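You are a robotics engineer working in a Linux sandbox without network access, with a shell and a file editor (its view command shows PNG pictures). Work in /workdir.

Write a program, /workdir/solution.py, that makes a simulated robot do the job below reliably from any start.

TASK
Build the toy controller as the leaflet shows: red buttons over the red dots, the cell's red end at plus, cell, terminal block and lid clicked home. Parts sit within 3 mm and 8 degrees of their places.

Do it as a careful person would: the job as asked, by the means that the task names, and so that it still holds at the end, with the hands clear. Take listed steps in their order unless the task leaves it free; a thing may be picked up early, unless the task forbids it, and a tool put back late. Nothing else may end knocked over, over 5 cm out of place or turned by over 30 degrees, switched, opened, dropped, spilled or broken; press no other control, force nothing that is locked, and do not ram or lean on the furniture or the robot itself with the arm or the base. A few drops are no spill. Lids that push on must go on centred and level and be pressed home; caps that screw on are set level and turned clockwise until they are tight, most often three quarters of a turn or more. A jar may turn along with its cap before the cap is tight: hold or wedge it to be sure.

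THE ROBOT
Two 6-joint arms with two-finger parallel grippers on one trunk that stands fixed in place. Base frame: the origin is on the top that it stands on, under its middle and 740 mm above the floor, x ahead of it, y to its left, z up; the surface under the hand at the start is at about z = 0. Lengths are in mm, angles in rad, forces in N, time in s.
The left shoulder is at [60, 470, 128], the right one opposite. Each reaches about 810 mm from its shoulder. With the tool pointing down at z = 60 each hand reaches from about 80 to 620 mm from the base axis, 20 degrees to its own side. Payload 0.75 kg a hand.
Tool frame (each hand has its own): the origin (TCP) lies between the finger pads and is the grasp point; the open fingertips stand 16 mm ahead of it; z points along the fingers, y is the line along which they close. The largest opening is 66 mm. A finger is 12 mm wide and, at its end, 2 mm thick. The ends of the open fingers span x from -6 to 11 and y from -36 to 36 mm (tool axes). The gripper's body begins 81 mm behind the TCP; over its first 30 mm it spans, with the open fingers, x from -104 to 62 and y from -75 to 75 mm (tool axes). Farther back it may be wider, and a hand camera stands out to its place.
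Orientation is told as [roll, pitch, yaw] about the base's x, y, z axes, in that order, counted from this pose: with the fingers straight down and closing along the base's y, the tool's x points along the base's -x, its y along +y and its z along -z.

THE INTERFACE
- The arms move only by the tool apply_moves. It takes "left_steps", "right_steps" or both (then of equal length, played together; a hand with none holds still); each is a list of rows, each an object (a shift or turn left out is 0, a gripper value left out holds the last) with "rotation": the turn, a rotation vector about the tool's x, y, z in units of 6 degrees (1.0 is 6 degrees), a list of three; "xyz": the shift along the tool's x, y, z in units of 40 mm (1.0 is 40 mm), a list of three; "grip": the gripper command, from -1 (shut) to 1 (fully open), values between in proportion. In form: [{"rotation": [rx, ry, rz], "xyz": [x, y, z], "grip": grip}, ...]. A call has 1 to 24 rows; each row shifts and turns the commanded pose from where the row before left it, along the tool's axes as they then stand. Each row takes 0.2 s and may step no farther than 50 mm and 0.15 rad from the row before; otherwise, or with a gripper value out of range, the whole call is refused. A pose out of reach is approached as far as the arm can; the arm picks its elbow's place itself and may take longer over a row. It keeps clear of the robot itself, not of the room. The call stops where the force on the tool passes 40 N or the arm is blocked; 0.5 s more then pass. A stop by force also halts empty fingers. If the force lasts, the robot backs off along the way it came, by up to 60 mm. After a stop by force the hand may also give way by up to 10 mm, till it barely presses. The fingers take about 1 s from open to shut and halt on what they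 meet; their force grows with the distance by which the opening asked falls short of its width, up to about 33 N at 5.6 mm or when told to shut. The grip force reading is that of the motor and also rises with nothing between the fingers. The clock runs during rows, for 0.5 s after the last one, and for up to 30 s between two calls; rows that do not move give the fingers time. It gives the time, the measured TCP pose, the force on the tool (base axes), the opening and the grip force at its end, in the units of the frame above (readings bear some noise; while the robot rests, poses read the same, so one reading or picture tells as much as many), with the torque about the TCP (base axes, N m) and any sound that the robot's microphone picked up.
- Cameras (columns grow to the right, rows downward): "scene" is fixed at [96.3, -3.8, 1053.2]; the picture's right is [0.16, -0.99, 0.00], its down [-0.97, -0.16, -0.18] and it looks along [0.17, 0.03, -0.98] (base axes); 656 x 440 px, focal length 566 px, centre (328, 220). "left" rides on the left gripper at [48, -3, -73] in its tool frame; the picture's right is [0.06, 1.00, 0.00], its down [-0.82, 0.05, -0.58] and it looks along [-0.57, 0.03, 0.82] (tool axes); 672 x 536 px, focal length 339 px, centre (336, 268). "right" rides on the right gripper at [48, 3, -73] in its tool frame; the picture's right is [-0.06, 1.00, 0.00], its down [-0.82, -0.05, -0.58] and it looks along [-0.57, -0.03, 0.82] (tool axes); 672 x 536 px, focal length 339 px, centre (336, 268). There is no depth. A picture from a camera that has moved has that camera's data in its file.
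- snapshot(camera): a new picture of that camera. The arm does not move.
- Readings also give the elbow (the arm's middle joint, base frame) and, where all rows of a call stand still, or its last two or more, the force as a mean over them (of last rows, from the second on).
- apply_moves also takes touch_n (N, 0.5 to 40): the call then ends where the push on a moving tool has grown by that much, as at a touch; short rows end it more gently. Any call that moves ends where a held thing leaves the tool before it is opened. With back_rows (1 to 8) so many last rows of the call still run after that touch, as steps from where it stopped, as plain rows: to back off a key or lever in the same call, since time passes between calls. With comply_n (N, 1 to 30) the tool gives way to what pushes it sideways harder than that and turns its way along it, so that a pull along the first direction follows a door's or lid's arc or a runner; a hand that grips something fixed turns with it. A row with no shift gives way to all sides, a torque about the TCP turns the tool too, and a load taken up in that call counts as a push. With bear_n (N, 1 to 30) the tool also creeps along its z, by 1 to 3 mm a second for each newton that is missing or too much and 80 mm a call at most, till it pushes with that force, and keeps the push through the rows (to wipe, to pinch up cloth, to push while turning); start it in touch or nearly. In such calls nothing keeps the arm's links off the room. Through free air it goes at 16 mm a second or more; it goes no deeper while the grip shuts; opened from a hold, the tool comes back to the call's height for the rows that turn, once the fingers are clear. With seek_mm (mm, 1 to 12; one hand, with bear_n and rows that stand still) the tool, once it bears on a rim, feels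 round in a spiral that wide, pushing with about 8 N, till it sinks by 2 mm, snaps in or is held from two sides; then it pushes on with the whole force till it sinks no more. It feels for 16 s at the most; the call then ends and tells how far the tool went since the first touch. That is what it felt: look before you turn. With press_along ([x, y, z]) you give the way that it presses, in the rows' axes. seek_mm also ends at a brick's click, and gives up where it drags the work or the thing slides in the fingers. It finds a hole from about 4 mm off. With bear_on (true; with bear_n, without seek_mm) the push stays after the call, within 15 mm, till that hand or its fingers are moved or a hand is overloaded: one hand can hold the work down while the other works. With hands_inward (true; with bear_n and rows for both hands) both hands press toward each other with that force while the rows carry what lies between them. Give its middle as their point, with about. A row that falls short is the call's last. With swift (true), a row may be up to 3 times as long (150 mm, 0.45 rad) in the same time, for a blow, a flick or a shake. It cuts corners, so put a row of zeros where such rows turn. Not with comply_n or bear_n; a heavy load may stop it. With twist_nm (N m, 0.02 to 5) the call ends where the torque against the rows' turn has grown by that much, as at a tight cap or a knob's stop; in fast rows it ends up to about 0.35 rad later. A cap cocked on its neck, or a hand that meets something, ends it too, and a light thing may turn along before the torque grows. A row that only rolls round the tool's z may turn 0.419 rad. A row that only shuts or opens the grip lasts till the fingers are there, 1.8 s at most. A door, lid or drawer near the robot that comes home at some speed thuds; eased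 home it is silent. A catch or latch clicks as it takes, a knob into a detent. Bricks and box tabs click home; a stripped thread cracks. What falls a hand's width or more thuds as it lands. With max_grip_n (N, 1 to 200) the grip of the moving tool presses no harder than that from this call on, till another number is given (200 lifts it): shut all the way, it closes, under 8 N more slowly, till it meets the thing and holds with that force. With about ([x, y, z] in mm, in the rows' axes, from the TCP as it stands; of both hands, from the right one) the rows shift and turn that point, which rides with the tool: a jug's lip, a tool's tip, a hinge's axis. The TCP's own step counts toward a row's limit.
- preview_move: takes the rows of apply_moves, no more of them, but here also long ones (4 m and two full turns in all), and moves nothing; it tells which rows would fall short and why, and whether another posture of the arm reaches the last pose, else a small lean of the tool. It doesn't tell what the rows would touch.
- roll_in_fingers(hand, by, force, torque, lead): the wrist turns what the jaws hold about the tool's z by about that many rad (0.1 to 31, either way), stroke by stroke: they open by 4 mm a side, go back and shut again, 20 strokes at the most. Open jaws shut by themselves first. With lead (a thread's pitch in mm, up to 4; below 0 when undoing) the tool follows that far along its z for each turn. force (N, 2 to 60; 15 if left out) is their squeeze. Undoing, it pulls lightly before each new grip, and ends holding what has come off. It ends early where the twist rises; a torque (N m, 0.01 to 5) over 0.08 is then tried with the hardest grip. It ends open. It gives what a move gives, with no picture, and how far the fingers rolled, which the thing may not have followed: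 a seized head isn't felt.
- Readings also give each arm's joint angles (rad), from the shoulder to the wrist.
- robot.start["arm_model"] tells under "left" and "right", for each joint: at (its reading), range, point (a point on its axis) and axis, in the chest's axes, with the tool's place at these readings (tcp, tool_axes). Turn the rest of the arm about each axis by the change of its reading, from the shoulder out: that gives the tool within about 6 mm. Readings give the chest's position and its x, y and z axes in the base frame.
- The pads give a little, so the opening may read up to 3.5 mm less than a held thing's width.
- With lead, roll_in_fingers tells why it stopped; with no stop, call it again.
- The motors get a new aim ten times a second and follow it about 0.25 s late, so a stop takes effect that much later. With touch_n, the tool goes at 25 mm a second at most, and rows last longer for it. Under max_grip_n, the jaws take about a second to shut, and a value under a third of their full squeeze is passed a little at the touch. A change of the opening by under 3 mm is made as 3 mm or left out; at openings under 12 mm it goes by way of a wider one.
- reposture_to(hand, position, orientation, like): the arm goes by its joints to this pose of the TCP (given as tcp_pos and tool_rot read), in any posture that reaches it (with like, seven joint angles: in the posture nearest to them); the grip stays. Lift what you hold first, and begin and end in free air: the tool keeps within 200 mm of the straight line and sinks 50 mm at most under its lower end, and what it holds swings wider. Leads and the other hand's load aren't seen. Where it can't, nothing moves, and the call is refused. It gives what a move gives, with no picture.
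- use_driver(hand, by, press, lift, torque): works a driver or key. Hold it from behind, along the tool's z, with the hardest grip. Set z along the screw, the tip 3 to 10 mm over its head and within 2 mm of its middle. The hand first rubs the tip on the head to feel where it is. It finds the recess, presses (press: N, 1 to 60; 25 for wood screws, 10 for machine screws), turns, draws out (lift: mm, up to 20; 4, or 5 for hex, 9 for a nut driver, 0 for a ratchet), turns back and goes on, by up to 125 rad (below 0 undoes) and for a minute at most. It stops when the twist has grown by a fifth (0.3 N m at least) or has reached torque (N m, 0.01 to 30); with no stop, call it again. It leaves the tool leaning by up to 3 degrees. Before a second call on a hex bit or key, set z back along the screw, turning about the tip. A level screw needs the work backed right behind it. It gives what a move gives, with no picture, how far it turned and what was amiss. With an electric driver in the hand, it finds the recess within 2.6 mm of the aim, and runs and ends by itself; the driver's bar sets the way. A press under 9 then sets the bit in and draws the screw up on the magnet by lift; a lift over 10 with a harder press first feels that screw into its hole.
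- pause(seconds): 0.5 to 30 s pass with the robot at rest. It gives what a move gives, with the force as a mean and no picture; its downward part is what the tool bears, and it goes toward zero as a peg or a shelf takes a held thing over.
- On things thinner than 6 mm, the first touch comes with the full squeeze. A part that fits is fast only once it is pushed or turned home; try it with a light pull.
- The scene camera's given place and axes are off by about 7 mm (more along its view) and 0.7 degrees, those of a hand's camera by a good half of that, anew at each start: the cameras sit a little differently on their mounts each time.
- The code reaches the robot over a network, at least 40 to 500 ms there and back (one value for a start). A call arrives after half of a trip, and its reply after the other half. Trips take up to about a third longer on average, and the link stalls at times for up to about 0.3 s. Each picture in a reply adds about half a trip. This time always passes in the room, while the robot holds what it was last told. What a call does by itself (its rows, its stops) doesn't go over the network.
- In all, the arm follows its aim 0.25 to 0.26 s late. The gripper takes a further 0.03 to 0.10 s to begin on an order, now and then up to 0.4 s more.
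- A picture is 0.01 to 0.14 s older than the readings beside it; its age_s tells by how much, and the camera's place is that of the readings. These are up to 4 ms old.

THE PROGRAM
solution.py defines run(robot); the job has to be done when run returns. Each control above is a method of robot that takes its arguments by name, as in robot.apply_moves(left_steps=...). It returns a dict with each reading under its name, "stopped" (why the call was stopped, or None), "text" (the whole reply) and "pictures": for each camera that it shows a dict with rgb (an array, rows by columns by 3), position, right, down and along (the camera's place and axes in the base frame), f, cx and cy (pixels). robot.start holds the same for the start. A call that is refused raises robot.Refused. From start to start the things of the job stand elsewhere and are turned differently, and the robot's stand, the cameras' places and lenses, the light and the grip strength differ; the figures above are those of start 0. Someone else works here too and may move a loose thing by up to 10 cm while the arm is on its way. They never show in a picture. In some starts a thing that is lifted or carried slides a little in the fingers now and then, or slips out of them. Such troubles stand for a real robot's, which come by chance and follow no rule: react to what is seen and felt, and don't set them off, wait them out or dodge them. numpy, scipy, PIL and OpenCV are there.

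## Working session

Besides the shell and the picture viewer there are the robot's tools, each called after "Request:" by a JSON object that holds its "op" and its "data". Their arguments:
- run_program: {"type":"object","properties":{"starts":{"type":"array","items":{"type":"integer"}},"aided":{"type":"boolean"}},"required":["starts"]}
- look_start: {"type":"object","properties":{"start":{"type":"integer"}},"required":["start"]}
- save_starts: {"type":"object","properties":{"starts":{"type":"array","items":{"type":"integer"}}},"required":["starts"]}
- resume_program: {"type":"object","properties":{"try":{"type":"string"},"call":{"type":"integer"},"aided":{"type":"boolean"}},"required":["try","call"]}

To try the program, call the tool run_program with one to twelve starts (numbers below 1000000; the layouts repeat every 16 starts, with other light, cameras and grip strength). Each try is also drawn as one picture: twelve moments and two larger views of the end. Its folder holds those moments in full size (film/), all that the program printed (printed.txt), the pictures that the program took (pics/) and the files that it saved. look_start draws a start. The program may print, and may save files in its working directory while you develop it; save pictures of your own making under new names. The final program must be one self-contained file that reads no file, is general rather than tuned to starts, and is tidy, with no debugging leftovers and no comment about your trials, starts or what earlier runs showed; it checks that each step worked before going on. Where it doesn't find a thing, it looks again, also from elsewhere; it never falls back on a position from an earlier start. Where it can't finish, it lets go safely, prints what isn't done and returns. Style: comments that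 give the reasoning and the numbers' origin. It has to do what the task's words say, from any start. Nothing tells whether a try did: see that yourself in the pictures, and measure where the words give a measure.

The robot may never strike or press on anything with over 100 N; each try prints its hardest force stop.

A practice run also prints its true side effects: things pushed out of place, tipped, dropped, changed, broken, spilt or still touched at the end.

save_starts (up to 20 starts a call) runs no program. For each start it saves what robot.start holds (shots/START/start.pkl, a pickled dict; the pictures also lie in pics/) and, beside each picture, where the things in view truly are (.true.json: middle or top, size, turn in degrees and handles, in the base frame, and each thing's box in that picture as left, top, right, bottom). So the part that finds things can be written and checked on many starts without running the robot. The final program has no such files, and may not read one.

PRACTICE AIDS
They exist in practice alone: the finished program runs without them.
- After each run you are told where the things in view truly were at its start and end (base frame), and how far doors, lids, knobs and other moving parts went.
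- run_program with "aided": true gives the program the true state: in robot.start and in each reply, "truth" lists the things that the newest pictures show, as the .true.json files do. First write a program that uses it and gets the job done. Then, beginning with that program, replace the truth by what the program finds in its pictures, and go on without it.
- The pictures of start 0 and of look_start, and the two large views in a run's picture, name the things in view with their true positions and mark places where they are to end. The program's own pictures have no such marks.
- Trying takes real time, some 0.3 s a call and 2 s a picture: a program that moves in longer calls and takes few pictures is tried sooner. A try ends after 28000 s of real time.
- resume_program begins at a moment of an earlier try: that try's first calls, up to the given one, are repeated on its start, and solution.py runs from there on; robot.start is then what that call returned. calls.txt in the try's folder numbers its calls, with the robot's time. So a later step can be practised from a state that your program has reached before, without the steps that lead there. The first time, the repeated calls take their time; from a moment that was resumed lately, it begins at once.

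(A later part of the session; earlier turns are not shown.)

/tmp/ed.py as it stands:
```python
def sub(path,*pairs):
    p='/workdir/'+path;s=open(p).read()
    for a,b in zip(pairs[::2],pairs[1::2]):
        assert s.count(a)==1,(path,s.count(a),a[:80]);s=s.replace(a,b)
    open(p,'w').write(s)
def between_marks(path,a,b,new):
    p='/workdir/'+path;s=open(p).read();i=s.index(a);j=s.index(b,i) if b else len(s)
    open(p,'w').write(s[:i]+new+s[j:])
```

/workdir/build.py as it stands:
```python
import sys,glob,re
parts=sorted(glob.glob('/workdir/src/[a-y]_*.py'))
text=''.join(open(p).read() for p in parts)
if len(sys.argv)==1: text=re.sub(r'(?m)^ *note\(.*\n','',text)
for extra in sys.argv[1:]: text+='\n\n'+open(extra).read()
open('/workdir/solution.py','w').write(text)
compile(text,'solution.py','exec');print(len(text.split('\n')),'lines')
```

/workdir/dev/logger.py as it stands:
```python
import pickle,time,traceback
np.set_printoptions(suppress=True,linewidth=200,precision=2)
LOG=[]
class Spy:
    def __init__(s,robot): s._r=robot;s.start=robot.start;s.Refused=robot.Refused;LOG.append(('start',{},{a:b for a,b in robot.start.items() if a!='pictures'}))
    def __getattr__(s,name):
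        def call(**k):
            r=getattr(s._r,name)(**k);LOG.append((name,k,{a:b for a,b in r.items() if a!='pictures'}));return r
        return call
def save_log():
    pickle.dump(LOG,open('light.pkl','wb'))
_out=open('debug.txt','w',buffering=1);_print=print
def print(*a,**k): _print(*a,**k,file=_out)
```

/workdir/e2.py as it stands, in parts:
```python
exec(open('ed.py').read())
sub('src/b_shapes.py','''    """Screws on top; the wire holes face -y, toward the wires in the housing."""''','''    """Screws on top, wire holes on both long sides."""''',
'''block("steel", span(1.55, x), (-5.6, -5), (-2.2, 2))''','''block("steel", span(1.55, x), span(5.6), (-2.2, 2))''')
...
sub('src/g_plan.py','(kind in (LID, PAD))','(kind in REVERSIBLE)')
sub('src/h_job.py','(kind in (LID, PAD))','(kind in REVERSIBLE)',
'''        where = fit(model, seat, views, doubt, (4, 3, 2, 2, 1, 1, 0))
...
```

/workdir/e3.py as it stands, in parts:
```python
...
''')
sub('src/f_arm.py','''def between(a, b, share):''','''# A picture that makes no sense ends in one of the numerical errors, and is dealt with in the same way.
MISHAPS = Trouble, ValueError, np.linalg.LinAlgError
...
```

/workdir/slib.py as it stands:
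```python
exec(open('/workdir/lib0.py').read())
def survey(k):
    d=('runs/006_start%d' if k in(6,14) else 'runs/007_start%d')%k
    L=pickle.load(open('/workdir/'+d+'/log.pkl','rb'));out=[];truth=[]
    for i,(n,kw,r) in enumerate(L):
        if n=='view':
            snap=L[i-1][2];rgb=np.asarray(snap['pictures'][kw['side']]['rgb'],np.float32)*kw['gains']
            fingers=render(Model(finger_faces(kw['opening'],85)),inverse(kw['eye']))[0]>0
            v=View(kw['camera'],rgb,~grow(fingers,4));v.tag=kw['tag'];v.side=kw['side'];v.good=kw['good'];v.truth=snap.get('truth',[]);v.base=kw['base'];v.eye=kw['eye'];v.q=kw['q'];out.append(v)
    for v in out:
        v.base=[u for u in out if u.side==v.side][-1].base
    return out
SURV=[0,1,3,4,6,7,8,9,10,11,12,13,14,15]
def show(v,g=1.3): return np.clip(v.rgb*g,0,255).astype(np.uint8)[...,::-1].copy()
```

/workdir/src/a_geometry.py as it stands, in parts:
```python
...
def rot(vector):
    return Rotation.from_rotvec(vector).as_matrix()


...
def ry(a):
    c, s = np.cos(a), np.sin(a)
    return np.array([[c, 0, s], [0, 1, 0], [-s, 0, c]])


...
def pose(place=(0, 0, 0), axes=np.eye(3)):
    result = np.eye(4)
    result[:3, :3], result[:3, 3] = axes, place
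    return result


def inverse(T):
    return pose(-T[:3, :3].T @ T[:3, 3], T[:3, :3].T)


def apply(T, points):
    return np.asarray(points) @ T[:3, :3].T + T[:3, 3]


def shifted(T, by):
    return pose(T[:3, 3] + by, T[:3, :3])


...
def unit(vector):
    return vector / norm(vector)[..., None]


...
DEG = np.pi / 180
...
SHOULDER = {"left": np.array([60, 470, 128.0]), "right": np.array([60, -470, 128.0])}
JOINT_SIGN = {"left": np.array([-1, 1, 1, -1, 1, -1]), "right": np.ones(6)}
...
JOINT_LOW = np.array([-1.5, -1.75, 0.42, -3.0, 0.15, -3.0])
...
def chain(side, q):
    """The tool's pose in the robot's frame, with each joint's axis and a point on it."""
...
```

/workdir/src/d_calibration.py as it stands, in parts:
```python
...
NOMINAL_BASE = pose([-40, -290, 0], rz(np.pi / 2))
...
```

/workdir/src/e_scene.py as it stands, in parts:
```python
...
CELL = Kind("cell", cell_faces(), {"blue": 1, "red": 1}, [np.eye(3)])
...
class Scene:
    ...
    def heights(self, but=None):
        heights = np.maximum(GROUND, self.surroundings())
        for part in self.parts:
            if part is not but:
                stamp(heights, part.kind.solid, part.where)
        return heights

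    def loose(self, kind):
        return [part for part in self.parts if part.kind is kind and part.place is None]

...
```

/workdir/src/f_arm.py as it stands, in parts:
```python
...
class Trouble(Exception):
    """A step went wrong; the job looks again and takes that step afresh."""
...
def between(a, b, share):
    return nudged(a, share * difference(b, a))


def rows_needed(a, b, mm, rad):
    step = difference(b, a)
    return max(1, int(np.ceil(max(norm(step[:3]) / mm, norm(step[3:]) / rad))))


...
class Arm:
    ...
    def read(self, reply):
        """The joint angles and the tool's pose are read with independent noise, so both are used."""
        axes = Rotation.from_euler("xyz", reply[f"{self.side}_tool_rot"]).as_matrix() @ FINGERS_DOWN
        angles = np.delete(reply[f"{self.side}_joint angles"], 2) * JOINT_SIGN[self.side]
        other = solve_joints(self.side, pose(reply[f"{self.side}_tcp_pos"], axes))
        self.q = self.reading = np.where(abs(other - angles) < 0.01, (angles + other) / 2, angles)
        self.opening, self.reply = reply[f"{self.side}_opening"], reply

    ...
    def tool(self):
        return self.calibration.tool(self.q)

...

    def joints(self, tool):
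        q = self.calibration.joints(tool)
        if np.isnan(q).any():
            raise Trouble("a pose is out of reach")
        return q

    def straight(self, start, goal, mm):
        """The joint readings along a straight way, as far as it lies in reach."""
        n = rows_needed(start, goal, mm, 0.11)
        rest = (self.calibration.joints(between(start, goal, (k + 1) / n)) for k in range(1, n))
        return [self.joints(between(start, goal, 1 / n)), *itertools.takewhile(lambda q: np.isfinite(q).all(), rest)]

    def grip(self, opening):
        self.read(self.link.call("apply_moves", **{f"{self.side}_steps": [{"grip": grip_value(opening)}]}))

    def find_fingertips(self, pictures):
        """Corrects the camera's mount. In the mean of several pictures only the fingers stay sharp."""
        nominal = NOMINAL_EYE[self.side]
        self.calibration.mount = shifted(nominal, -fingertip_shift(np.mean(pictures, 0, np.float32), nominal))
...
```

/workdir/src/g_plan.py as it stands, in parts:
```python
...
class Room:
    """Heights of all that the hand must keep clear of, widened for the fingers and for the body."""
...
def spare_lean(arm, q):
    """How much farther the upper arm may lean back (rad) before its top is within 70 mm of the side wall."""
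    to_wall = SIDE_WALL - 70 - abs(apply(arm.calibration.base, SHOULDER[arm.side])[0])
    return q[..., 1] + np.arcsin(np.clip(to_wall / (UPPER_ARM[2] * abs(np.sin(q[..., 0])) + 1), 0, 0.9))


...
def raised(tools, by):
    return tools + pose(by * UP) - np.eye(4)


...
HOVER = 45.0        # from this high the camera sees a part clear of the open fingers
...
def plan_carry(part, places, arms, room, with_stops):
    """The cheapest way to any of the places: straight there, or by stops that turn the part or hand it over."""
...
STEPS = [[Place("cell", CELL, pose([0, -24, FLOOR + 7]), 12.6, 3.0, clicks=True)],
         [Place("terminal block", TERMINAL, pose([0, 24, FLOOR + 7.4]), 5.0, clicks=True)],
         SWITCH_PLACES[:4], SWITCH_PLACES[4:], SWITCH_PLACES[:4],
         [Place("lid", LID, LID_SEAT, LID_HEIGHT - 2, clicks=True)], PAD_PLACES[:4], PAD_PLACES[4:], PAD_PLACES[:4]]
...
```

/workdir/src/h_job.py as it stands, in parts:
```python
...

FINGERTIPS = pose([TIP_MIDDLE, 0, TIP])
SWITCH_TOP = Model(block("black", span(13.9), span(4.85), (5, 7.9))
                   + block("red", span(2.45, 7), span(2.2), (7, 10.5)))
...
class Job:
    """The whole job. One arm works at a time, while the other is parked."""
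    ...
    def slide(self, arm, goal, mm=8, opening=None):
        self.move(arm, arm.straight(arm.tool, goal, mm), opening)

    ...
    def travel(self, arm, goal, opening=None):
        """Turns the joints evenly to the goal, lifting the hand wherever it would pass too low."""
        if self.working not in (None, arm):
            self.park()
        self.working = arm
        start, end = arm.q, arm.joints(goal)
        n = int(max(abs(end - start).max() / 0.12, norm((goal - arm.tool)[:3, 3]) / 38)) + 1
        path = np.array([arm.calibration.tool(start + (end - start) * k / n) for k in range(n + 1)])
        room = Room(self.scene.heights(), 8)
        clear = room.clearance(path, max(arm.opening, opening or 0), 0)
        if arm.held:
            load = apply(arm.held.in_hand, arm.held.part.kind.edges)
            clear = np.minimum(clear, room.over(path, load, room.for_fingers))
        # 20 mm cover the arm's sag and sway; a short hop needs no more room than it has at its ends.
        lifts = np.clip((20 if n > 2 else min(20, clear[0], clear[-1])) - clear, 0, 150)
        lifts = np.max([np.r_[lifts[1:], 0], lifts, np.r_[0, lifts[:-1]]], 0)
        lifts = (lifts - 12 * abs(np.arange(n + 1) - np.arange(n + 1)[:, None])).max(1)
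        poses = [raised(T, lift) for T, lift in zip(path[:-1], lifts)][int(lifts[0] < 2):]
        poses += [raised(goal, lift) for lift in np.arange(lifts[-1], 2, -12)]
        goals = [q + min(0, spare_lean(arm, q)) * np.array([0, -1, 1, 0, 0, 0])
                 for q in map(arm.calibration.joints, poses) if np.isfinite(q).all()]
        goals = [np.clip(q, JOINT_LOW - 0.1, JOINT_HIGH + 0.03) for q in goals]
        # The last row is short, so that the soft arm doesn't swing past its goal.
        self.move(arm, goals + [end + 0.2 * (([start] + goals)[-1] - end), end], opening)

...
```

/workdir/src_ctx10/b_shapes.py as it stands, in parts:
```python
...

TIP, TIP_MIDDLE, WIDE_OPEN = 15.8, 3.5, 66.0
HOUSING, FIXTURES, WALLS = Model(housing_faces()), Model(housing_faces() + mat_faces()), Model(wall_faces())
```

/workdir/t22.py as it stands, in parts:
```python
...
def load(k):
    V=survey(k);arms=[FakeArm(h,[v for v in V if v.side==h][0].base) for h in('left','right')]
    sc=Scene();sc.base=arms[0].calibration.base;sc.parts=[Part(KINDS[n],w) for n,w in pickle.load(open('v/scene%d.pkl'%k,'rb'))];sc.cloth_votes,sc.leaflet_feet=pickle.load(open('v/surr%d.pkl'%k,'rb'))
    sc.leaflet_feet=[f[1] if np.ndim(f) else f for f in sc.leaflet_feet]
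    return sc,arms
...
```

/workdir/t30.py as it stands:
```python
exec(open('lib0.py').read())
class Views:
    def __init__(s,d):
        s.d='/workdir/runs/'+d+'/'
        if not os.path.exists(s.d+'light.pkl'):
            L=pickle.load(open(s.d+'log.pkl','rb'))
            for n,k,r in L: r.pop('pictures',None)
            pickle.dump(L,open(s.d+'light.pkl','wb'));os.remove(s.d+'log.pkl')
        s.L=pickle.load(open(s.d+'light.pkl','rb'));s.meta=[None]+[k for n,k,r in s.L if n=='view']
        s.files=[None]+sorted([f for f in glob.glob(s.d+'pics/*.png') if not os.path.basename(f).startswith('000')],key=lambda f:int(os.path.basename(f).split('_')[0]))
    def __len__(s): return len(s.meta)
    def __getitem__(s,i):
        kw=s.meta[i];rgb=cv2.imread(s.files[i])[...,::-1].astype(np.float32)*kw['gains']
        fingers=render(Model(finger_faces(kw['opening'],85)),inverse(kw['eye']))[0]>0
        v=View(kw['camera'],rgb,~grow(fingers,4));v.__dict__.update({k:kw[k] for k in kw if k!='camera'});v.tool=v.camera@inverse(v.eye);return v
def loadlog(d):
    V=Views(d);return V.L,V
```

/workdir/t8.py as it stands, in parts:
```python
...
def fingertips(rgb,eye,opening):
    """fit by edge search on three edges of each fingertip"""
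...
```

View /tmp/m.png

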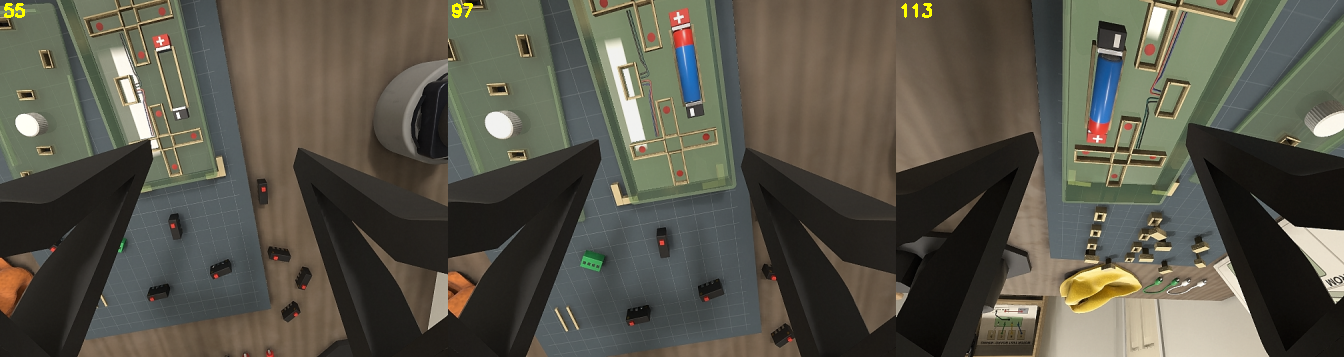

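```bash
cd /workdir; cat > /tmp/e.py <<'E'
exec(open('/workdir/ed.py').read())
between_marks('src/f_arm.py','    def joints(self, tool):','    def grip(self','''    def joints(self, tool):
        """The readings for a pose. Where the elbow would come straight, the hand leans back about its fingertips.

        So the fingers keep to their way in any case, above all when they rise out of the housing.
        """
        tips = (tool @ FINGERTIPS)[:3, 3]
        axis = unit(np.cross(apply(self.calibration.base, SHOULDER[self.side]) - tips, tool[:3, 2]))
        for lean in np.arange(80) / 2 * DEG:
            q = self.calibration.joints(pose(tips, rot(lean * axis)) @ shifted(tool, -tips))
            if q[2] > JOINT_LOW[2] - 0.06:
                return q
        raise Trouble("a pose is out of reach")

    def straight(self, start, goal, mm):
        n = rows_needed(start, goal, mm, 0.11)
        return [self.joints(between(start, goal, (k + 1) / n)) for k in range(n)]

''')
sub('src/h_job.py','FINGERTIPS = pose([TIP_MIDDLE, 0, TIP])\n','',
'''        goals = [q + min(0, spare_lean(arm, q)) * np.array([0, -1, 1, 0, 0, 0])
                 for q in map(arm.calibration.joints, poses) if np.isfinite(q).all()]
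''','''        goals = [q + min(0, spare_lean(arm, q)) * np.array([0, -1, 1, 0, 0, 0]) for q in map(arm.joints, poses)]
''')
sub('src/b_shapes.py','''15.8, 3.5, 66.0
''','''15.8, 3.5, 66.0
FINGERTIPS = pose([TIP_MIDDLE, 0, TIP])
''')
E
python3 /tmp/e.py; cat > dev/lift.py <<'E'
def run(robot):
    job=Job(Spy(robot));arm=job.arms[0]
    _print('q',arm.q,'opening',arm.opening,'tips',(arm.tool@FINGERTIPS)[:3,3],'z axis',arm.tool[:3,2])
    t0=arm.tool
    _print([np.round(q[2],2) for q in arm.straight(t0,raised(t0,HOVER),12)],[arm.calibration.joints(raised(t0,h))[2].round(2) for h in (0,11,22,33,45)])
    job.slide(arm,raised(t0,HOVER),12)
    _print('q',arm.q,'tips',(arm.tool@FINGERTIPS)[:3,3],'z axis',arm.tool[:3,2])
    robot.snapshot(camera='left')
E
python3 build.py dev/logger.py dev/lift.py
```

```text
2268 lines
```

Request:
{"op": "resume_program", "data": {"try": "024_start6410", "call": 75, "aided": true}}

```text
start 6410: the program ran to its end; ended at 143 s after 3 calls; force stops 0; side effects: none; picture: runs/026_start6410/film.png
truly, at the start (base frame, mm): large micro switch middle [174.0, 271.0, 9.0], turned -141.0 degrees; large micro switch middle [179.0, 157.0, 9.0], turned -23.0 degrees; large micro switch middle [188.0, 58.0, 9.0], turned -96.0 degrees; large micro switch middle [149.0, 208.0, 9.0], turned 62.0 degrees; large micro switch middle [302.0, 77.0, 20.0], turned -93.0 degrees; large micro switch middle [261.0, 155.0, 20.0], turned 14.0 degrees; large micro switch middle [355.0, 176.0, 20.0], turned 3.0 degrees; large micro switch middle [450.0, 77.0, 20.0], turned -53.0 degrees; wooden key pad middle [272.0, -373.0, 21.0], turned 172.0 degrees; wooden key pad middle [347.0, -267.0, 21.0], turned 144.0 degrees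; wooden key pad middle [357.0, -353.0, 21.0], turned -174.0 degrees; wooden key pad middle [424.0, -299.0, 21.0], turned 58.0 degrees; wooden key pad middle [456.0, -362.0, 21.0], turned -44.0 degrees; wooden key pad middle [368.0, -305.0, 21.0], turned 5.0 degrees; wooden key pad middle [305.0, -408.0, 21.0], turned -130.0 degrees; wooden key pad middle [409.0, -404.0, 21.0], turned -125.0 degrees
truly, at the end (base frame, mm): large micro switch middle [174.0, 271.0, 9.0], turned -141.0 degrees; large micro switch middle [179.0, 157.0, 9.0], turned -23.0 degrees; large micro switch middle [188.0, 58.0, 9.0], turned -96.0 degrees; large micro switch middle [149.0, 208.0, 9.0], turned 62.0 degrees; large micro switch middle [302.0, 77.0, 20.0], turned -93.0 degrees; large micro switch middle [261.0, 155.0, 20.0], turned 14.0 degrees; large micro switch middle [450.0, 77.0, 20.0], turned -53.0 degrees; wooden key pad middle [272.0, -373.0, 21.0], turned 172.0 degrees; wooden key pad middle [357.0, -353.0, 21.0], turned -174.0 degrees; wooden key pad middle [424.0, -299.0, 21.0], turned 58.0 degrees; wooden key pad middle [456.0, -362.0, 21.0], turned -44.0 degrees; wooden key pad middle [368.0, -305.0, 21.0], turned 5.0 degrees; wooden key pad middle [305.0, -408.0, 21.0], turned -130.0 degrees; wooden key pad middle [409.0, -404.0, 21.0], turned -126.0 degrees; rechargeable cell middle [257.0, -86.0, 31.0], turned -90.0 degrees; controller lid middle [407.0, -73.0, 22.0], turned 81.0 degrees
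q [-1.21  1.11  0.34  0.03  1.78 -2.76] opening 22.6 tips [ 27.85 -24.66  29.78] z axis [-0.1  -0.01 -1.  ]
[np.float64(0.4), np.float64(0.37), np.float64(0.4), np.float64(0.36)] [np.float64(0.34), np.float64(nan), np.float64(nan), np.float64(nan), np.float64(nan)]
q [-1.21  1.04  0.36  0.03  1.8  -2.76] tips [ 26.51 -24.78  63.34] z axis [-0.07  0.01 -1.  ]
```

```bash
cd /workdir; ls runs/026_start6410/pics runs/026_start6410/film | head -40 | tr '\n' ' '; python3 - <<'E'
import cv2,glob,numpy as np
a=cv2.imread(sorted(glob.glob('runs/026_start6410/pics/*left.png'))[-1]);b=cv2.imread('runs/024_start6410/pics/090_left.png')
cv2.imwrite('/tmp/m.png',np.hstack([b,a]))
E
grep -v "^   look" runs/025_start6410/debug.txt | tail -22 | sed -E 's/ +/ /g' | cut -c1-130
```

```text
runs/026_start6410/film: 00_0s.png 01_12s.png 02_29s.png 03_40s.png 04_55s.png 05_67s.png 06_73s.png 07_87s.png 08_100s.png 09_114s.png 10_128s.png 11_143s.png  runs/026_start6410/pics: 099_left.json 099_left.png held [ 0.01 0.15 0.44 -0. 0.69 0. ] 0.01 False
fixture [-0.23 0.34] 0.45
held [ 0.01 0.19 0.61 -0. 0.7 0. ] 0.05 False
fixture [-0.25 0.38] 0.37
align 0 [ 0.9 -0.8 0.79 -0. -0.07 0.07] 0.91
held [ 0.02 0.23 0.74 -0. 0.76 0. ] -0.0 False
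fixture [-0.25 0.38] 0.33
align 1 [ 0.33 0.34 0.37 -0.01 -0.03 0.16] 0.41
held [ 0.04 0.01 -0.77 -0. 2.8 0. ] 0.12 False
fixture [-0.71 0.24] 0.31
down -1.0 [-0.32 0.05 4.11 -0. -3.54 0.09] [-16.17 -23.74 22.39]
fixture [-0.47 -0.34] 0.49
fixture [-0.3 -0.17] 0.44
RESULT cell [ 0.27 -0.19 2.44 0.01 -4.15 0.22] 0.92 False
press 4.17 [ 6.45 -24.32 30.91]
 TEXT heard: snap
push 10 [ 6.92 -24.03 27.93] 1
fixture [ 0.43 -0.29] 0.32
fixture [ 0.27 -0.23] 0.28
RESULT cell [-0.11 -0.09 0.51 -0. 0.29 0.09] 0.95 True
Not done: terminal block, left switch 1, left switch 2, left switch 3, left switch 4, right switch 1, right switch 2, right switch
END
```

View /tmp/m.png

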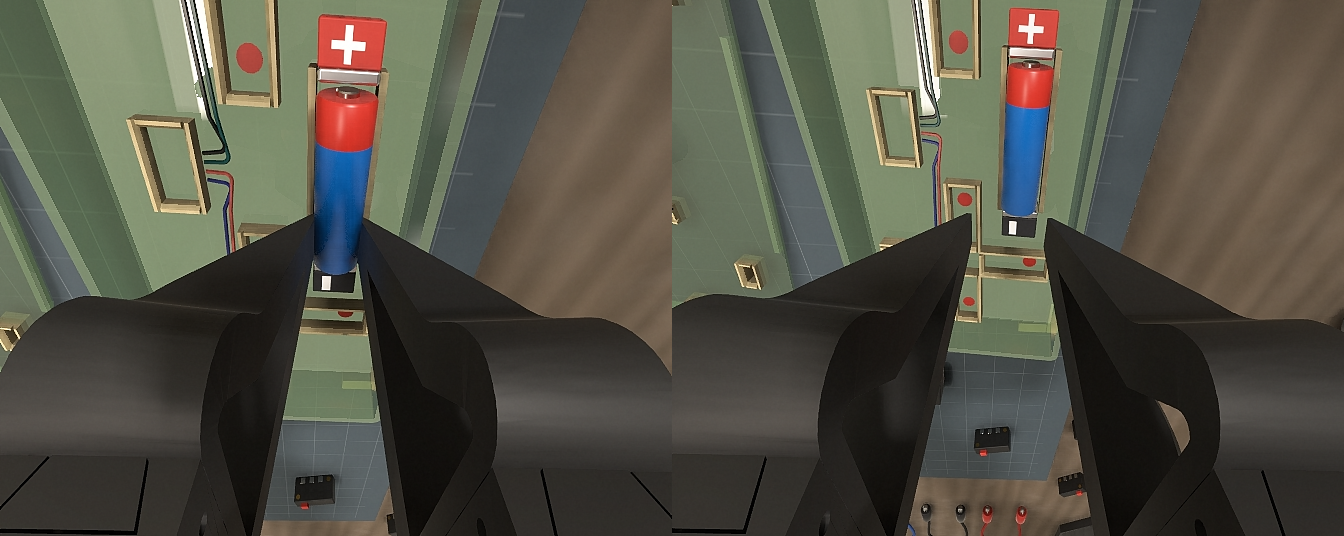

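```bash
cd /workdir; cat > dev/peek.py <<'E'
def run(robot):
    job=Job(Spy(robot));arm=job.arms[0];np.set_printoptions(precision=3)
    _print('q',arm.q,'opening',arm.opening,'tips',(arm.tool@FINGERTIPS)[:3,3],'z axis',arm.tool[:3,2],robot.start['left_ft_force'])
    _print([l for l in robot.start['text'].split('\n') if not l.startswith(('left_','right_','chest','t:'))])
    r=robot.snapshot(camera='left')
    _print([(t['name'],t.get('centre'),t.get('yaw'),t.get('tilt')) for t in r['truth'] if 'switch' not in t['name'] and 'pad' not in t['name']])
E
python3 build.py dev/logger.py dev/peek.py
```

```text
2266 lines
```

Request:
{"op": "resume_program", "data": {"try": "024_start6410", "call": 71, "aided": true}}

```text
start 6410: the program ran to its end; ended at 135 s after 1 calls; force stops 0; side effects: pad cell is still touched; picture: runs/027_start6410/film.png
truly, at the start (base frame, mm): large micro switch middle [174.0, 271.0, 9.0], turned -141.0 degrees; large micro switch middle [179.0, 157.0, 9.0], turned -23.0 degrees; large micro switch middle [188.0, 58.0, 9.0], turned -96.0 degrees; large micro switch middle [149.0, 208.0, 9.0], turned 62.0 degrees; large micro switch middle [302.0, 77.0, 20.0], turned -93.0 degrees; large micro switch middle [261.0, 155.0, 20.0], turned 14.0 degrees; large micro switch middle [355.0, 176.0, 20.0], turned 3.0 degrees; large micro switch middle [450.0, 77.0, 20.0], turned -53.0 degrees; wooden key pad middle [272.0, -373.0, 21.0], turned 172.0 degrees; wooden key pad middle [347.0, -267.0, 21.0], turned 144.0 degrees; wooden key pad middle [357.0, -353.0, 21.0], turned -174.0 degrees; wooden key pad middle [424.0, -299.0, 21.0], turned 58.0 degrees; wooden key pad middle [456.0, -362.0, 21.0], turned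 -44.0 degrees; wooden key pad middle [368.0, -305.0, 21.0], turned 5.0 degrees; wooden key pad middle [305.0, -408.0, 21.0], turned -130.0 degrees; wooden key pad middle [409.0, -404.0, 21.0], turned -125.0 degrees
truly, at the end (base frame, mm): large micro switch middle [174.0, 271.0, 9.0], turned -141.0 degrees; large micro switch middle [179.0, 157.0, 9.0], turned -23.0 degrees; large micro switch middle [188.0, 58.0, 9.0], turned -96.0 degrees; large micro switch middle [149.0, 208.0, 9.0], turned 62.0 degrees; large micro switch middle [302.0, 77.0, 20.0], turned -93.0 degrees; large micro switch middle [261.0, 155.0, 20.0], turned 14.0 degrees; large micro switch middle [450.0, 77.0, 20.0], turned -53.0 degrees; wooden key pad middle [272.0, -373.0, 21.0], turned 172.0 degrees; wooden key pad middle [357.0, -353.0, 21.0], turned -174.0 degrees; wooden key pad middle [424.0, -299.0, 21.0], turned 58.0 degrees; wooden key pad middle [456.0, -362.0, 21.0], turned -44.0 degrees; wooden key pad middle [368.0, -305.0, 21.0], turned 5.0 degrees; wooden key pad middle [305.0, -408.0, 21.0], turned -130.0 degrees; wooden key pad middle [409.0, -404.0, 21.0], turned -126.0 degrees; rechargeable cell middle [259.0, -85.0, 27.0], turned -90.0 degrees; controller lid middle [407.0, -73.0, 22.0], turned 81.0 degrees
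q [-1.215  1.024  0.519  0.019  1.675 -2.764] opening 12.7 tips [ 26.959 -27.481  26.35 ] z axis [-0.078 -0.009 -0.997] [7.1, -15.4, -0.9]
['taken']
[]
```

Request:
{"op": "resume_program", "data": {"try": "024_start6410", "call": 72, "aided": true}}

```text
start 6410: the program ran to its end; ended at 136 s after 1 calls; force stops 0; side effects: pad cell is still touched; picture: runs/028_start6410/film.png
truly, at the start (base frame, mm): large micro switch middle [174.0, 271.0, 9.0], turned -141.0 degrees; large micro switch middle [179.0, 157.0, 9.0], turned -23.0 degrees; large micro switch middle [188.0, 58.0, 9.0], turned -96.0 degrees; large micro switch middle [149.0, 208.0, 9.0], turned 62.0 degrees; large micro switch middle [302.0, 77.0, 20.0], turned -93.0 degrees; large micro switch middle [261.0, 155.0, 20.0], turned 14.0 degrees; large micro switch middle [355.0, 176.0, 20.0], turned 3.0 degrees; large micro switch middle [450.0, 77.0, 20.0], turned -53.0 degrees; wooden key pad middle [272.0, -373.0, 21.0], turned 172.0 degrees; wooden key pad middle [347.0, -267.0, 21.0], turned 144.0 degrees; wooden key pad middle [357.0, -353.0, 21.0], turned -174.0 degrees; wooden key pad middle [424.0, -299.0, 21.0], turned 58.0 degrees; wooden key pad middle [456.0, -362.0, 21.0], turned -44.0 degrees; wooden key pad middle [368.0, -305.0, 21.0], turned 5.0 degrees; wooden key pad middle [305.0, -408.0, 21.0], turned -130.0 degrees; wooden key pad middle [409.0, -404.0, 21.0], turned -125.0 degrees
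truly, at the end (base frame, mm): large micro switch middle [174.0, 271.0, 9.0], turned -141.0 degrees; large micro switch middle [179.0, 157.0, 9.0], turned -23.0 degrees; large micro switch middle [188.0, 58.0, 9.0], turned -96.0 degrees; large micro switch middle [149.0, 208.0, 9.0], turned 62.0 degrees; large micro switch middle [302.0, 77.0, 20.0], turned -93.0 degrees; large micro switch middle [261.0, 155.0, 20.0], turned 14.0 degrees; large micro switch middle [450.0, 77.0, 20.0], turned -53.0 degrees; wooden key pad middle [272.0, -373.0, 21.0], turned 172.0 degrees; wooden key pad middle [357.0, -353.0, 21.0], turned -174.0 degrees; wooden key pad middle [424.0, -299.0, 21.0], turned 58.0 degrees; wooden key pad middle [456.0, -362.0, 21.0], turned -44.0 degrees; wooden key pad middle [368.0, -305.0, 21.0], turned 5.0 degrees; wooden key pad middle [305.0, -408.0, 21.0], turned -130.0 degrees; wooden key pad middle [409.0, -404.0, 21.0], turned -126.0 degrees; rechargeable cell middle [259.0, -86.0, 32.0], turned -90.0 degrees; controller lid middle [407.0, -73.0, 22.0], turned 81.0 degrees
q [-1.218  1.083  0.387  0.028  1.762 -2.765] opening 12.7 tips [ 28.108 -26.946  31.043] z axis [-0.095 -0.005 -0.996] [-1.7, 7.0, 2.6]
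["left joints allow a turn about the tool's z of: [5.76, -0.175]"]
[('rechargeable cell', [259.0, -86.0, 32.0], -90.0, 169), ('controller lid', [407.0, -73.0, 22.0], 81.0, 0)]
```

Request:
{"op": "resume_program", "data": {"try": "024_start6410", "call": 73, "aided": true}}

```text
start 6410: the program ran to its end; ended at 138 s after 1 calls; force stops 0; side effects: pad case is still touched; pad cell is still touched; picture: runs/029_start6410/film.png
truly, at the start (base frame, mm): large micro switch middle [174.0, 271.0, 9.0], turned -141.0 degrees; large micro switch middle [179.0, 157.0, 9.0], turned -23.0 degrees; large micro switch middle [188.0, 58.0, 9.0], turned -96.0 degrees; large micro switch middle [149.0, 208.0, 9.0], turned 62.0 degrees; large micro switch middle [302.0, 77.0, 20.0], turned -93.0 degrees; large micro switch middle [261.0, 155.0, 20.0], turned 14.0 degrees; large micro switch middle [355.0, 176.0, 20.0], turned 3.0 degrees; large micro switch middle [450.0, 77.0, 20.0], turned -53.0 degrees; wooden key pad middle [272.0, -373.0, 21.0], turned 172.0 degrees; wooden key pad middle [347.0, -267.0, 21.0], turned 144.0 degrees; wooden key pad middle [357.0, -353.0, 21.0], turned -174.0 degrees; wooden key pad middle [424.0, -299.0, 21.0], turned 58.0 degrees; wooden key pad middle [456.0, -362.0, 21.0], turned -44.0 degrees; wooden key pad middle [368.0, -305.0, 21.0], turned 5.0 degrees; wooden key pad middle [305.0, -408.0, 21.0], turned -130.0 degrees; wooden key pad middle [409.0, -404.0, 21.0], turned -125.0 degrees
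truly, at the end (base frame, mm): large micro switch middle [174.0, 271.0, 9.0], turned -141.0 degrees; large micro switch middle [179.0, 157.0, 9.0], turned -23.0 degrees; large micro switch middle [188.0, 58.0, 9.0], turned -96.0 degrees; large micro switch middle [149.0, 208.0, 9.0], turned 62.0 degrees; large micro switch middle [302.0, 77.0, 20.0], turned -93.0 degrees; large micro switch middle [261.0, 155.0, 20.0], turned 14.0 degrees; large micro switch middle [450.0, 77.0, 20.0], turned -53.0 degrees; wooden key pad middle [272.0, -373.0, 21.0], turned 172.0 degrees; wooden key pad middle [357.0, -353.0, 21.0], turned -174.0 degrees; wooden key pad middle [424.0, -299.0, 21.0], turned 58.0 degrees; wooden key pad middle [456.0, -362.0, 21.0], turned -44.0 degrees; wooden key pad middle [368.0, -305.0, 21.0], turned 5.0 degrees; wooden key pad middle [305.0, -408.0, 21.0], turned -130.0 degrees; wooden key pad middle [409.0, -404.0, 21.0], turned -126.0 degrees; rechargeable cell middle [259.0, -86.0, 31.0], turned -90.0 degrees; controller lid middle [407.0, -73.0, 22.0], turned 81.0 degrees
q [-1.219  1.091  0.375  0.03   1.771 -2.765] opening 12.7 tips [ 27.711 -26.896  30.083] z axis [-0.099 -0.005 -0.995] [0.4, 0.6, 10.5]
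["left joints allow a turn about the tool's z of: [5.76, -0.175]"]
[('rechargeable cell', [259.0, -86.0, 31.0], -90.0, 169), ('controller lid', [407.0, -73.0, 22.0], 81.0, 0)]
```

```bash
cd /workdir; export OMP_NUM_THREADS=1 OPENBLAS_NUM_THREADS=1; cat t22.py; cat > t86.py <<'E'
exec(open('tl.py').read())
R={}
for d in sorted(glob.glob('runs/02[123]_*')):
    d=d[5:];L,V=loadlog(d)
    for m in V.meta[1:]:
        t=(m['camera']@inverse(m['eye']))[:3,3]
        if t[2]<45: R.setdefault((m['held'] or ['take'])[0],[]).append((round(float(m['q'][2]),2),d[9:],t[:2].round().astype(int).tolist()))
for k,v in R.items(): print(k,len(v),sorted(v)[:7])
E
python3 t86.py
```

```text
exec(open('slib.py').read())
class FakeArm:
    def __init__(s,side,base): s.side=side;s.calibration=Calibration(side);s.calibration.base=base
KINDS={K.name:K for K in(CELL,TERMINAL,SWITCH,LID,PAD)}
def load(k):
    V=survey(k);arms=[FakeArm(h,[v for v in V if v.side==h][0].base) for h in('left','right')]
    sc=Scene();sc.base=arms[0].calibration.base;sc.parts=[Part(KINDS[n],w) for n,w in pickle.load(open('v/scene%d.pkl'%k,'rb'))];sc.cloth_votes,sc.leaflet_feet=pickle.load(open('v/surr%d.pkl'%k,'rb'))
    sc.leaflet_feet=[f[1] if np.ndim(f) else f for f in sc.leaflet_feet]
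    return sc,arms
def tilt(T): return int(round(np.arccos(np.clip(-T[2,2],-1,1))/DEG))
def simulate(k):
    sc,arms=load(k);out=[];t0=time.process_time()
    for step in STEPS:
        places=[p for p in step if not any(q.place is p for q in sc.parts)];kind=step[0].kind;n=0
        while places and n<14:
            n+=1;rooms={p:Room(sc.heights(p)) for p in sc.loose(kind)}
            plans=sorted([plan_carry(p,places,arms,rooms[p],False) for p in sc.loose(kind)],key=lambda p:p.cost);plan=plans[0]
            if plan.cost>2.8:
                cand=sorted(sc.loose(kind),key=lambda p:(grasp_costs(kind,[p.where],arms,rooms[p],.3)[0]+GRASPS[kind].costs).min()+3*(p.where[2,2]<.7)-2*getattr(p,'moved',0))
                plan=min([plan,plan_carry(cand[0],places,arms,rooms[cand[0]],True)],key=lambda p:p.cost)
            if not np.isfinite(plan.cost): out.append('STUCK %s %s'%(kind.name,[p.where[:3,3].round().tolist() for p in sc.loose(kind)]));break
            out.append('%s%s:%s%d/%d%s=%.1f'%(kind.name[0],'' if plan.place else '~',plan.arm.side[0].upper(),tilt(plan.part.where@plan.tool),tilt(plan.goal@plan.tool),('w' if plan.width>20 else 't' if plan.width==15.8 else '')+'!'*(plan.gap<3),plan.cost))
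            plan.part.where=plan.goal;plan.part.place=plan.place;plan.part.moved=1
            if plan.place: places.remove(plan.place)
    print(k,'yh %.0f'%inverse(arms[0].calibration.base)[1,3],' '.join(out),'%.0fs'%(time.process_time()-t0),flush=True)
if __name__=='__main__':
    for k in sys.argv[1:]: simulate(int(k))
take 578 [(0.75, '5', [-163, -95]), (0.76, '11', [157, 84]), (0.76, '18', [-143, -69]), (0.77, '8', [-206, -115]), (0.78, '2', [-142, -69]), (0.78, '24', [-206, -116]), (0.87, '27', [149, 129])]
cell 42 [(0.63, '10', [-18, -24]), (0.77, '3', [-18, -22]), (0.79, '3', [-19, -23]), (0.85, '10', [-19, -25]), (0.87, '10', [-20, -24]), (0.92, '24', [-21, -23]), (0.92, '24', [-20, -23])]
terminal block 57 [(1.04, '1', [-3, 22]), (1.04, '1', [-3, 22]), (1.04, '1', [-3, 24]), (1.04, '17', [-6, 23]), (1.05, '1', [-3, 24]), (1.05, '17', [-5, 24]), (1.09, '29', [-1, 23])]
switch 303 [(0.7, '9', [58, -30]), (0.71, '9', [58, -31]), (0.73, '9', [58, -31]), (0.74, '9', [58, -31]), (0.84, '0', [59, 18]), (0.87, '10', [25, 0]), (0.88, '17', [27, -2])]
```

```bash
cd /workdir; export OMP_NUM_THREADS=1 OPENBLAS_NUM_THREADS=1; ls v/scene*.pkl | tr '\n' ' '; cat > t87.py <<'E'
exec(open('t22.py').read().split("if __name__")[0])
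for k in sys.argv[1:]:
    sc,arms=load(int(k));out=[]
    for low in (0.42,0.6,0.7,0.8):
        JOINT_LOW[2]=low;p=sc.loose(CELL)[0];room=Room(sc.heights(p))
        plan=plan_carry(p,STEPS[0],arms,room,False)
        if plan.cost>2.8: plan=plan_carry(p,STEPS[0],arms,room,True)
        T=plan.goal@plan.tool;end=np.sign(plan.tool[0,3]);Tl=plan.goal@pose(axes=ry(end*4*DEG))@plan.tool
        out.append('%s%s %.1f zx%.2f tip%.1f e%.2f/%.2f'%(plan.arm.side[0],'' if plan.place else '~',plan.cost,T[0,2],(T@FINGERTIPS)[2,3],plan.arm.calibration.joints(T)[2],plan.arm.calibration.joints(raised(Tl,15))[2]))
    print(k,'yh %.0f'%inverse(arms[0].calibration.base)[1,3],' | '.join(out),flush=True)
E
python3 t87.py 0 1 3 4 6 7 8 9 10 11 12 13 14 15
```

```text
v/scene0.pkl v/scene1.pkl v/scene10.pkl v/scene11.pkl v/scene12.pkl v/scene13.pkl v/scene14.pkl v/scene15.pkl v/scene3.pkl v/scene4.pkl v/scene6.pkl v/scene7.pkl v/scene8.pkl v/scene9.pkl 0 yh 22 l 2.0 zx-0.00 tip22.5 e1.43/1.48 | l 2.0 zx-0.00 tip22.5 e1.43/1.48 | l 2.1 zx-0.00 tip22.5 e1.43/1.48 | l 2.1 zx-0.00 tip22.5 e1.43/1.48
1 yh -88 l 3.3 zx0.17 tip22.5 e1.02/1.11 | l 3.5 zx0.17 tip22.5 e1.02/1.11 | l 3.7 zx0.17 tip22.5 e1.02/1.11 | l 4.1 zx0.17 tip22.5 e1.02/1.11
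3 yh -79 l 3.0 zx-0.00 tip22.5 e0.80/0.91 | l 4.1 zx-0.00 tip22.5 e0.80/0.91 | l 4.9 zx0.17 tip22.5 e1.06/1.15 | l~ 8.4 zx0.09 tip4.0 e1.47/1.47
4 yh 14 l 2.0 zx-0.00 tip22.5 e1.39/1.45 | l 2.0 zx-0.00 tip22.5 e1.39/1.45 | l 2.1 zx-0.00 tip22.5 e1.39/1.45 | l 2.1 zx-0.00 tip22.5 e1.39/1.45
6 yh 7 l 2.0 zx-0.00 tip22.5 e1.22/1.10 | l 2.1 zx-0.00 tip22.5 e1.22/1.10 | l 2.3 zx-0.00 tip22.5 e1.22/1.10 | l 2.4 zx-0.00 tip22.5 e1.22/1.10
7 yh -32 l 2.1 zx-0.00 tip22.5 e1.11/1.19 | l 2.3 zx-0.00 tip22.5 e1.11/1.19 | l 2.5 zx-0.00 tip22.5 e1.11/1.19 | l 2.8 zx-0.00 tip22.5 e1.11/1.19
8 yh -79 l 3.0 zx-0.00 tip22.5 e0.80/0.91 | l 3.5 zx0.17 tip22.5 e1.06/1.14 | l 3.8 zx0.17 tip22.5 e1.06/1.14 | l 4.3 zx0.17 tip22.5 e1.11/1.19
9 yh -32 l 2.1 zx-0.00 tip22.5 e1.10/1.18 | l 2.3 zx-0.00 tip22.5 e1.10/1.18 | l 2.4 zx-0.00 tip22.5 e1.10/1.18 | l 2.7 zx-0.00 tip22.5 e1.10/1.18
10 yh -87 l 3.5 zx-0.00 tip22.5 e0.72/0.84 | l 4.9 zx0.17 tip22.5 e1.00/1.09 | l~ 8.1 zx0.09 tip4.0 e1.43/1.43 | l~ 8.4 zx0.09 tip4.0 e1.43/1.43
11 yh 16 l 2.0 zx-0.00 tip22.5 e1.42/1.48 | l 2.1 zx-0.00 tip22.5 e1.42/1.48 | l 2.1 zx-0.00 tip22.5 e1.42/1.48 | l 2.1 zx-0.00 tip22.5 e1.42/1.48
12 yh -84 l 3.0 zx-0.00 tip22.5 e0.78/0.89 | l 3.4 zx0.17 tip22.5 e1.05/1.13 | l 3.7 zx0.17 tip22.5 e1.05/1.13 | l 4.0 zx0.17 tip22.5 e1.05/1.13
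13 yh -37 l 2.1 zx-0.00 tip22.5 e1.08/1.15 | l 2.3 zx-0.00 tip22.5 e1.08/1.15 | l 2.5 zx-0.00 tip22.5 e1.08/1.15 | l 2.8 zx-0.00 tip22.5 e1.13/1.20
14 yh -35 l 2.4 zx-0.00 tip22.5 e1.09/1.17 | l 2.6 zx-0.00 tip22.5 e1.09/1.17 | l 2.8 zx-0.00 tip22.5 e1.09/1.17 | l 3.1 zx-0.00 tip22.5 e1.09/1.17
15 yh -35 l 2.4 zx-0.00 tip22.5 e1.10/1.17 | l 2.6 zx-0.00 tip22.5 e1.10/1.17 | l 2.8 zx-0.00 tip22.5 e1.10/1.17 | l 3.1 zx-0.00 tip22.5 e1.10/1.17
```

```bash
cd /workdir; export OMP_NUM_THREADS=1 OPENBLAS_NUM_THREADS=1; cat > t88.py <<'E'
exec(open('tl.py').read())
import re
np.set_printoptions(suppress=True,precision=1,linewidth=200)
for d in sorted(glob.glob('runs/02[01235]_*')):
    d=d[5:];L,V=loadlog(d);call=None;last=None
    for l in open('runs/%s/debug.txt'%d):
        m=re.match(r'   look #(\d+) (\w+).* call (\d+)',l)
        if m: call,side=int(m[3]),m[2]
        m=re.match(r'down (-?1.0) \[(.*?)\]',l)
        if m: last=(call,side,np.array(m[2].split(),float))
        if l.startswith('RESULT cell'): break
    if not last: continue
    C=[e for e in L if e[0] not in('view','start')];call,side,err=last
    def q(r): return np.delete(r[side+'_joint angles'],2)*JOINT_SIGN[side]
    tips=[(NOMINAL_BASE@chain(side,q(C[k][2]))[0]@FINGERTIPS)[:3,3] for k in range(call-2,call+3)]
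    want=3-err[2]+15*np.sin(-err[4]*DEG)*1
    print(d,'elbow %.2f->%.2f'%(q(C[call-2][2])[2],q(C[call][2])[2]),'err z %.1f tilt %.1f want %.1f'%(err[2],err[4],want),'lower',tips[2]-tips[0],'bear %.1f %.1f'%(tips[3][2]-tips[2][2],tips[4][2]-tips[2][2]))
E
python3 t88.py
```

```text
Traceback (most recent call last):
  File "/workdir/t88.py", line 15, in <module>
    tips=[(NOMINAL_BASE@chain(side,q(C[k][2]))[0]@FINGERTIPS)[:3,3] for k in range(call-2,call+3)]
                                   ~^^^^^^^^^
  File "/workdir/t88.py", line 14, in q
    def q(r): return np.delete(r[side+'_joint angles'],2)*JOINT_SIGN[side]
                               ~^^^^^^^^^^^^^^^^^^^^^^
KeyError: 'left_joint angles'
```

```bash
cd /workdir; export OMP_NUM_THREADS=1 OPENBLAS_NUM_THREADS=1; sed -i 's/for k in range(call-2,call+3)\]/for k in (call-2,call-2,call,call+1,call+2)]/' t88.py; python3 t88.py
```

```text
020_start11 elbow 1.49->1.43 err z 5.1 tilt -3.6 want -1.2 lower [ 0.4 -0.5  0.7] bear -3.3 -2.5
020_start12 elbow 0.93->0.80 err z 5.0 tilt -3.8 want -1.0 lower [-0.5  1.3  1.5] bear -2.3 -3.7
020_start13 elbow 1.16->1.07 err z 5.3 tilt -3.4 want -1.5 lower [1.  1.9 3.6] bear -3.4 -3.2
020_start14 elbow 1.21->1.13 err z 5.2 tilt -3.9 want -1.2 lower [ 0.1 -0.3  0.3] bear -2.3 -1.9
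020_start6 elbow 1.13->1.22 err z 5.1 tilt 4.2 want -3.2 lower [0.8 1.1 0.9] bear -2.5 -2.5
020_start7 elbow 1.21->1.13 err z 6.4 tilt -3.5 want -2.5 lower [ 0.7 -0.7 -0.7] bear -0.0 0.6
021_start0 elbow 1.49->1.42 err z 4.8 tilt -3.6 want -0.8 lower [0.3 1.8 1.8] bear -3.2 -1.8
021_start1 elbow 1.00->0.89 err z 3.9 tilt -3.9 want 0.1 lower [0.2 0.6 3.2] bear -2.9 -1.9
021_start11 elbow 1.50->1.43 err z 5.4 tilt -3.8 want -1.4 lower [-0.  -0.8  0.4] bear -3.1 -3.4
021_start14 elbow 1.19->1.11 err z 4.4 tilt -3.4 want -0.5 lower [0.1 0.4 2.9] bear -2.1 -2.3
021_start15 elbow 1.19->1.10 err z 5.2 tilt -3.6 want -1.2 lower [ 0.7 -0.2  1.7] bear -2.2 -2.2
021_start3 elbow 0.79->0.62 err z 6.4 tilt -3.6 want -2.4 lower [ 2.   0.2 -0.5] bear 0.2 -0.7
021_start4 elbow 1.47->1.40 err z 5.0 tilt -3.7 want -1.0 lower [0.  0.8 2.2] bear -2.5 -1.5
021_start9 elbow 1.21->1.12 err z 4.8 tilt -3.6 want -0.9 lower [0.6 0.4 2.5] bear -2.5 -1.5
022_start10 elbow 0.62->0.37 err z 7.0 tilt -3.6 want -3.1 lower [0.9 0.9 0. ] bear -2.8 -1.6
022_start100 elbow 1.47->1.41 err z 5.9 tilt -3.7 want -1.9 lower [0.3 0.8 0.7] bear -1.3 -1.9
022_start102 elbow 1.13->1.21 err z 4.7 tilt 4.2 want -2.8 lower [ 0.6 -0.7 -1. ] bear 0.1 0.1
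022_start107 elbow 1.49->1.42 err z 5.7 tilt -3.8 want -1.7 lower [0.2 0.4 0.2] bear -3.0 -3.1
022_start108 elbow 1.00->0.89 err z 4.6 tilt -3.8 want -0.6 lower [0.3 0.7 1. ] bear -4.0 -2.8
022_start2 elbow 1.19->1.11 err z 4.5 tilt -3.6 want -0.5 lower [ 0.7 -0.2  1.6] bear -1.8 -1.2
022_start5 elbow 1.20->1.12 err z 4.4 tilt -3.5 want -0.4 lower [-0.1 -0.7  1.1] bear -2.8 -2.8
022_start8 elbow 0.94->0.70 err z 5.8 tilt -6.9 want -1.0 lower [ 0.6 -1.5 -0.6] bear -1.6 -1.5
023_start17 elbow 1.12->1.02 err z 5.0 tilt -3.8 want -1.0 lower [1.2 0.9 2. ] bear -2.1 -2.1
023_start18 elbow 1.19->1.12 err z 4.5 tilt -3.5 want -0.6 lower [-0.4 -0.1  1. ] bear -1.5 0.1
023_start22 elbow 1.13->1.22 err z 5.0 tilt 4.0 want -3.1 lower [ 0.1  0.4 -0.5] bear -0.6 0.0
023_start23 elbow 1.20->1.11 err z 5.4 tilt -3.6 want -1.5 lower [ 1.3 -0.6  1.1] bear -3.7 -2.6
023_start24 elbow 0.94->0.82 err z 4.6 tilt -3.8 want -0.6 lower [0.  0.3 2.5] bear -2.4 -1.9
023_start27 elbow 1.49->1.42 err z 4.7 tilt -3.7 want -0.8 lower [1.  0.5 1.1] bear -3.0 -2.0
023_start29 elbow 1.16->1.08 err z 4.1 tilt -3.4 want -0.2 lower [ 0.3 -1.1  2.5] bear -3.1 -2.2
023_start30 elbow 1.20->1.12 err z 6.0 tilt -4.0 want -1.9 lower [-0.3 -0.  -0.3] bear -1.2 -1.1
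025_start6410 elbow 0.87->0.72 err z 4.1 tilt -3.5 want -0.2 lower [0.9 0.3 3.7] bear -3.8 -3.7
```

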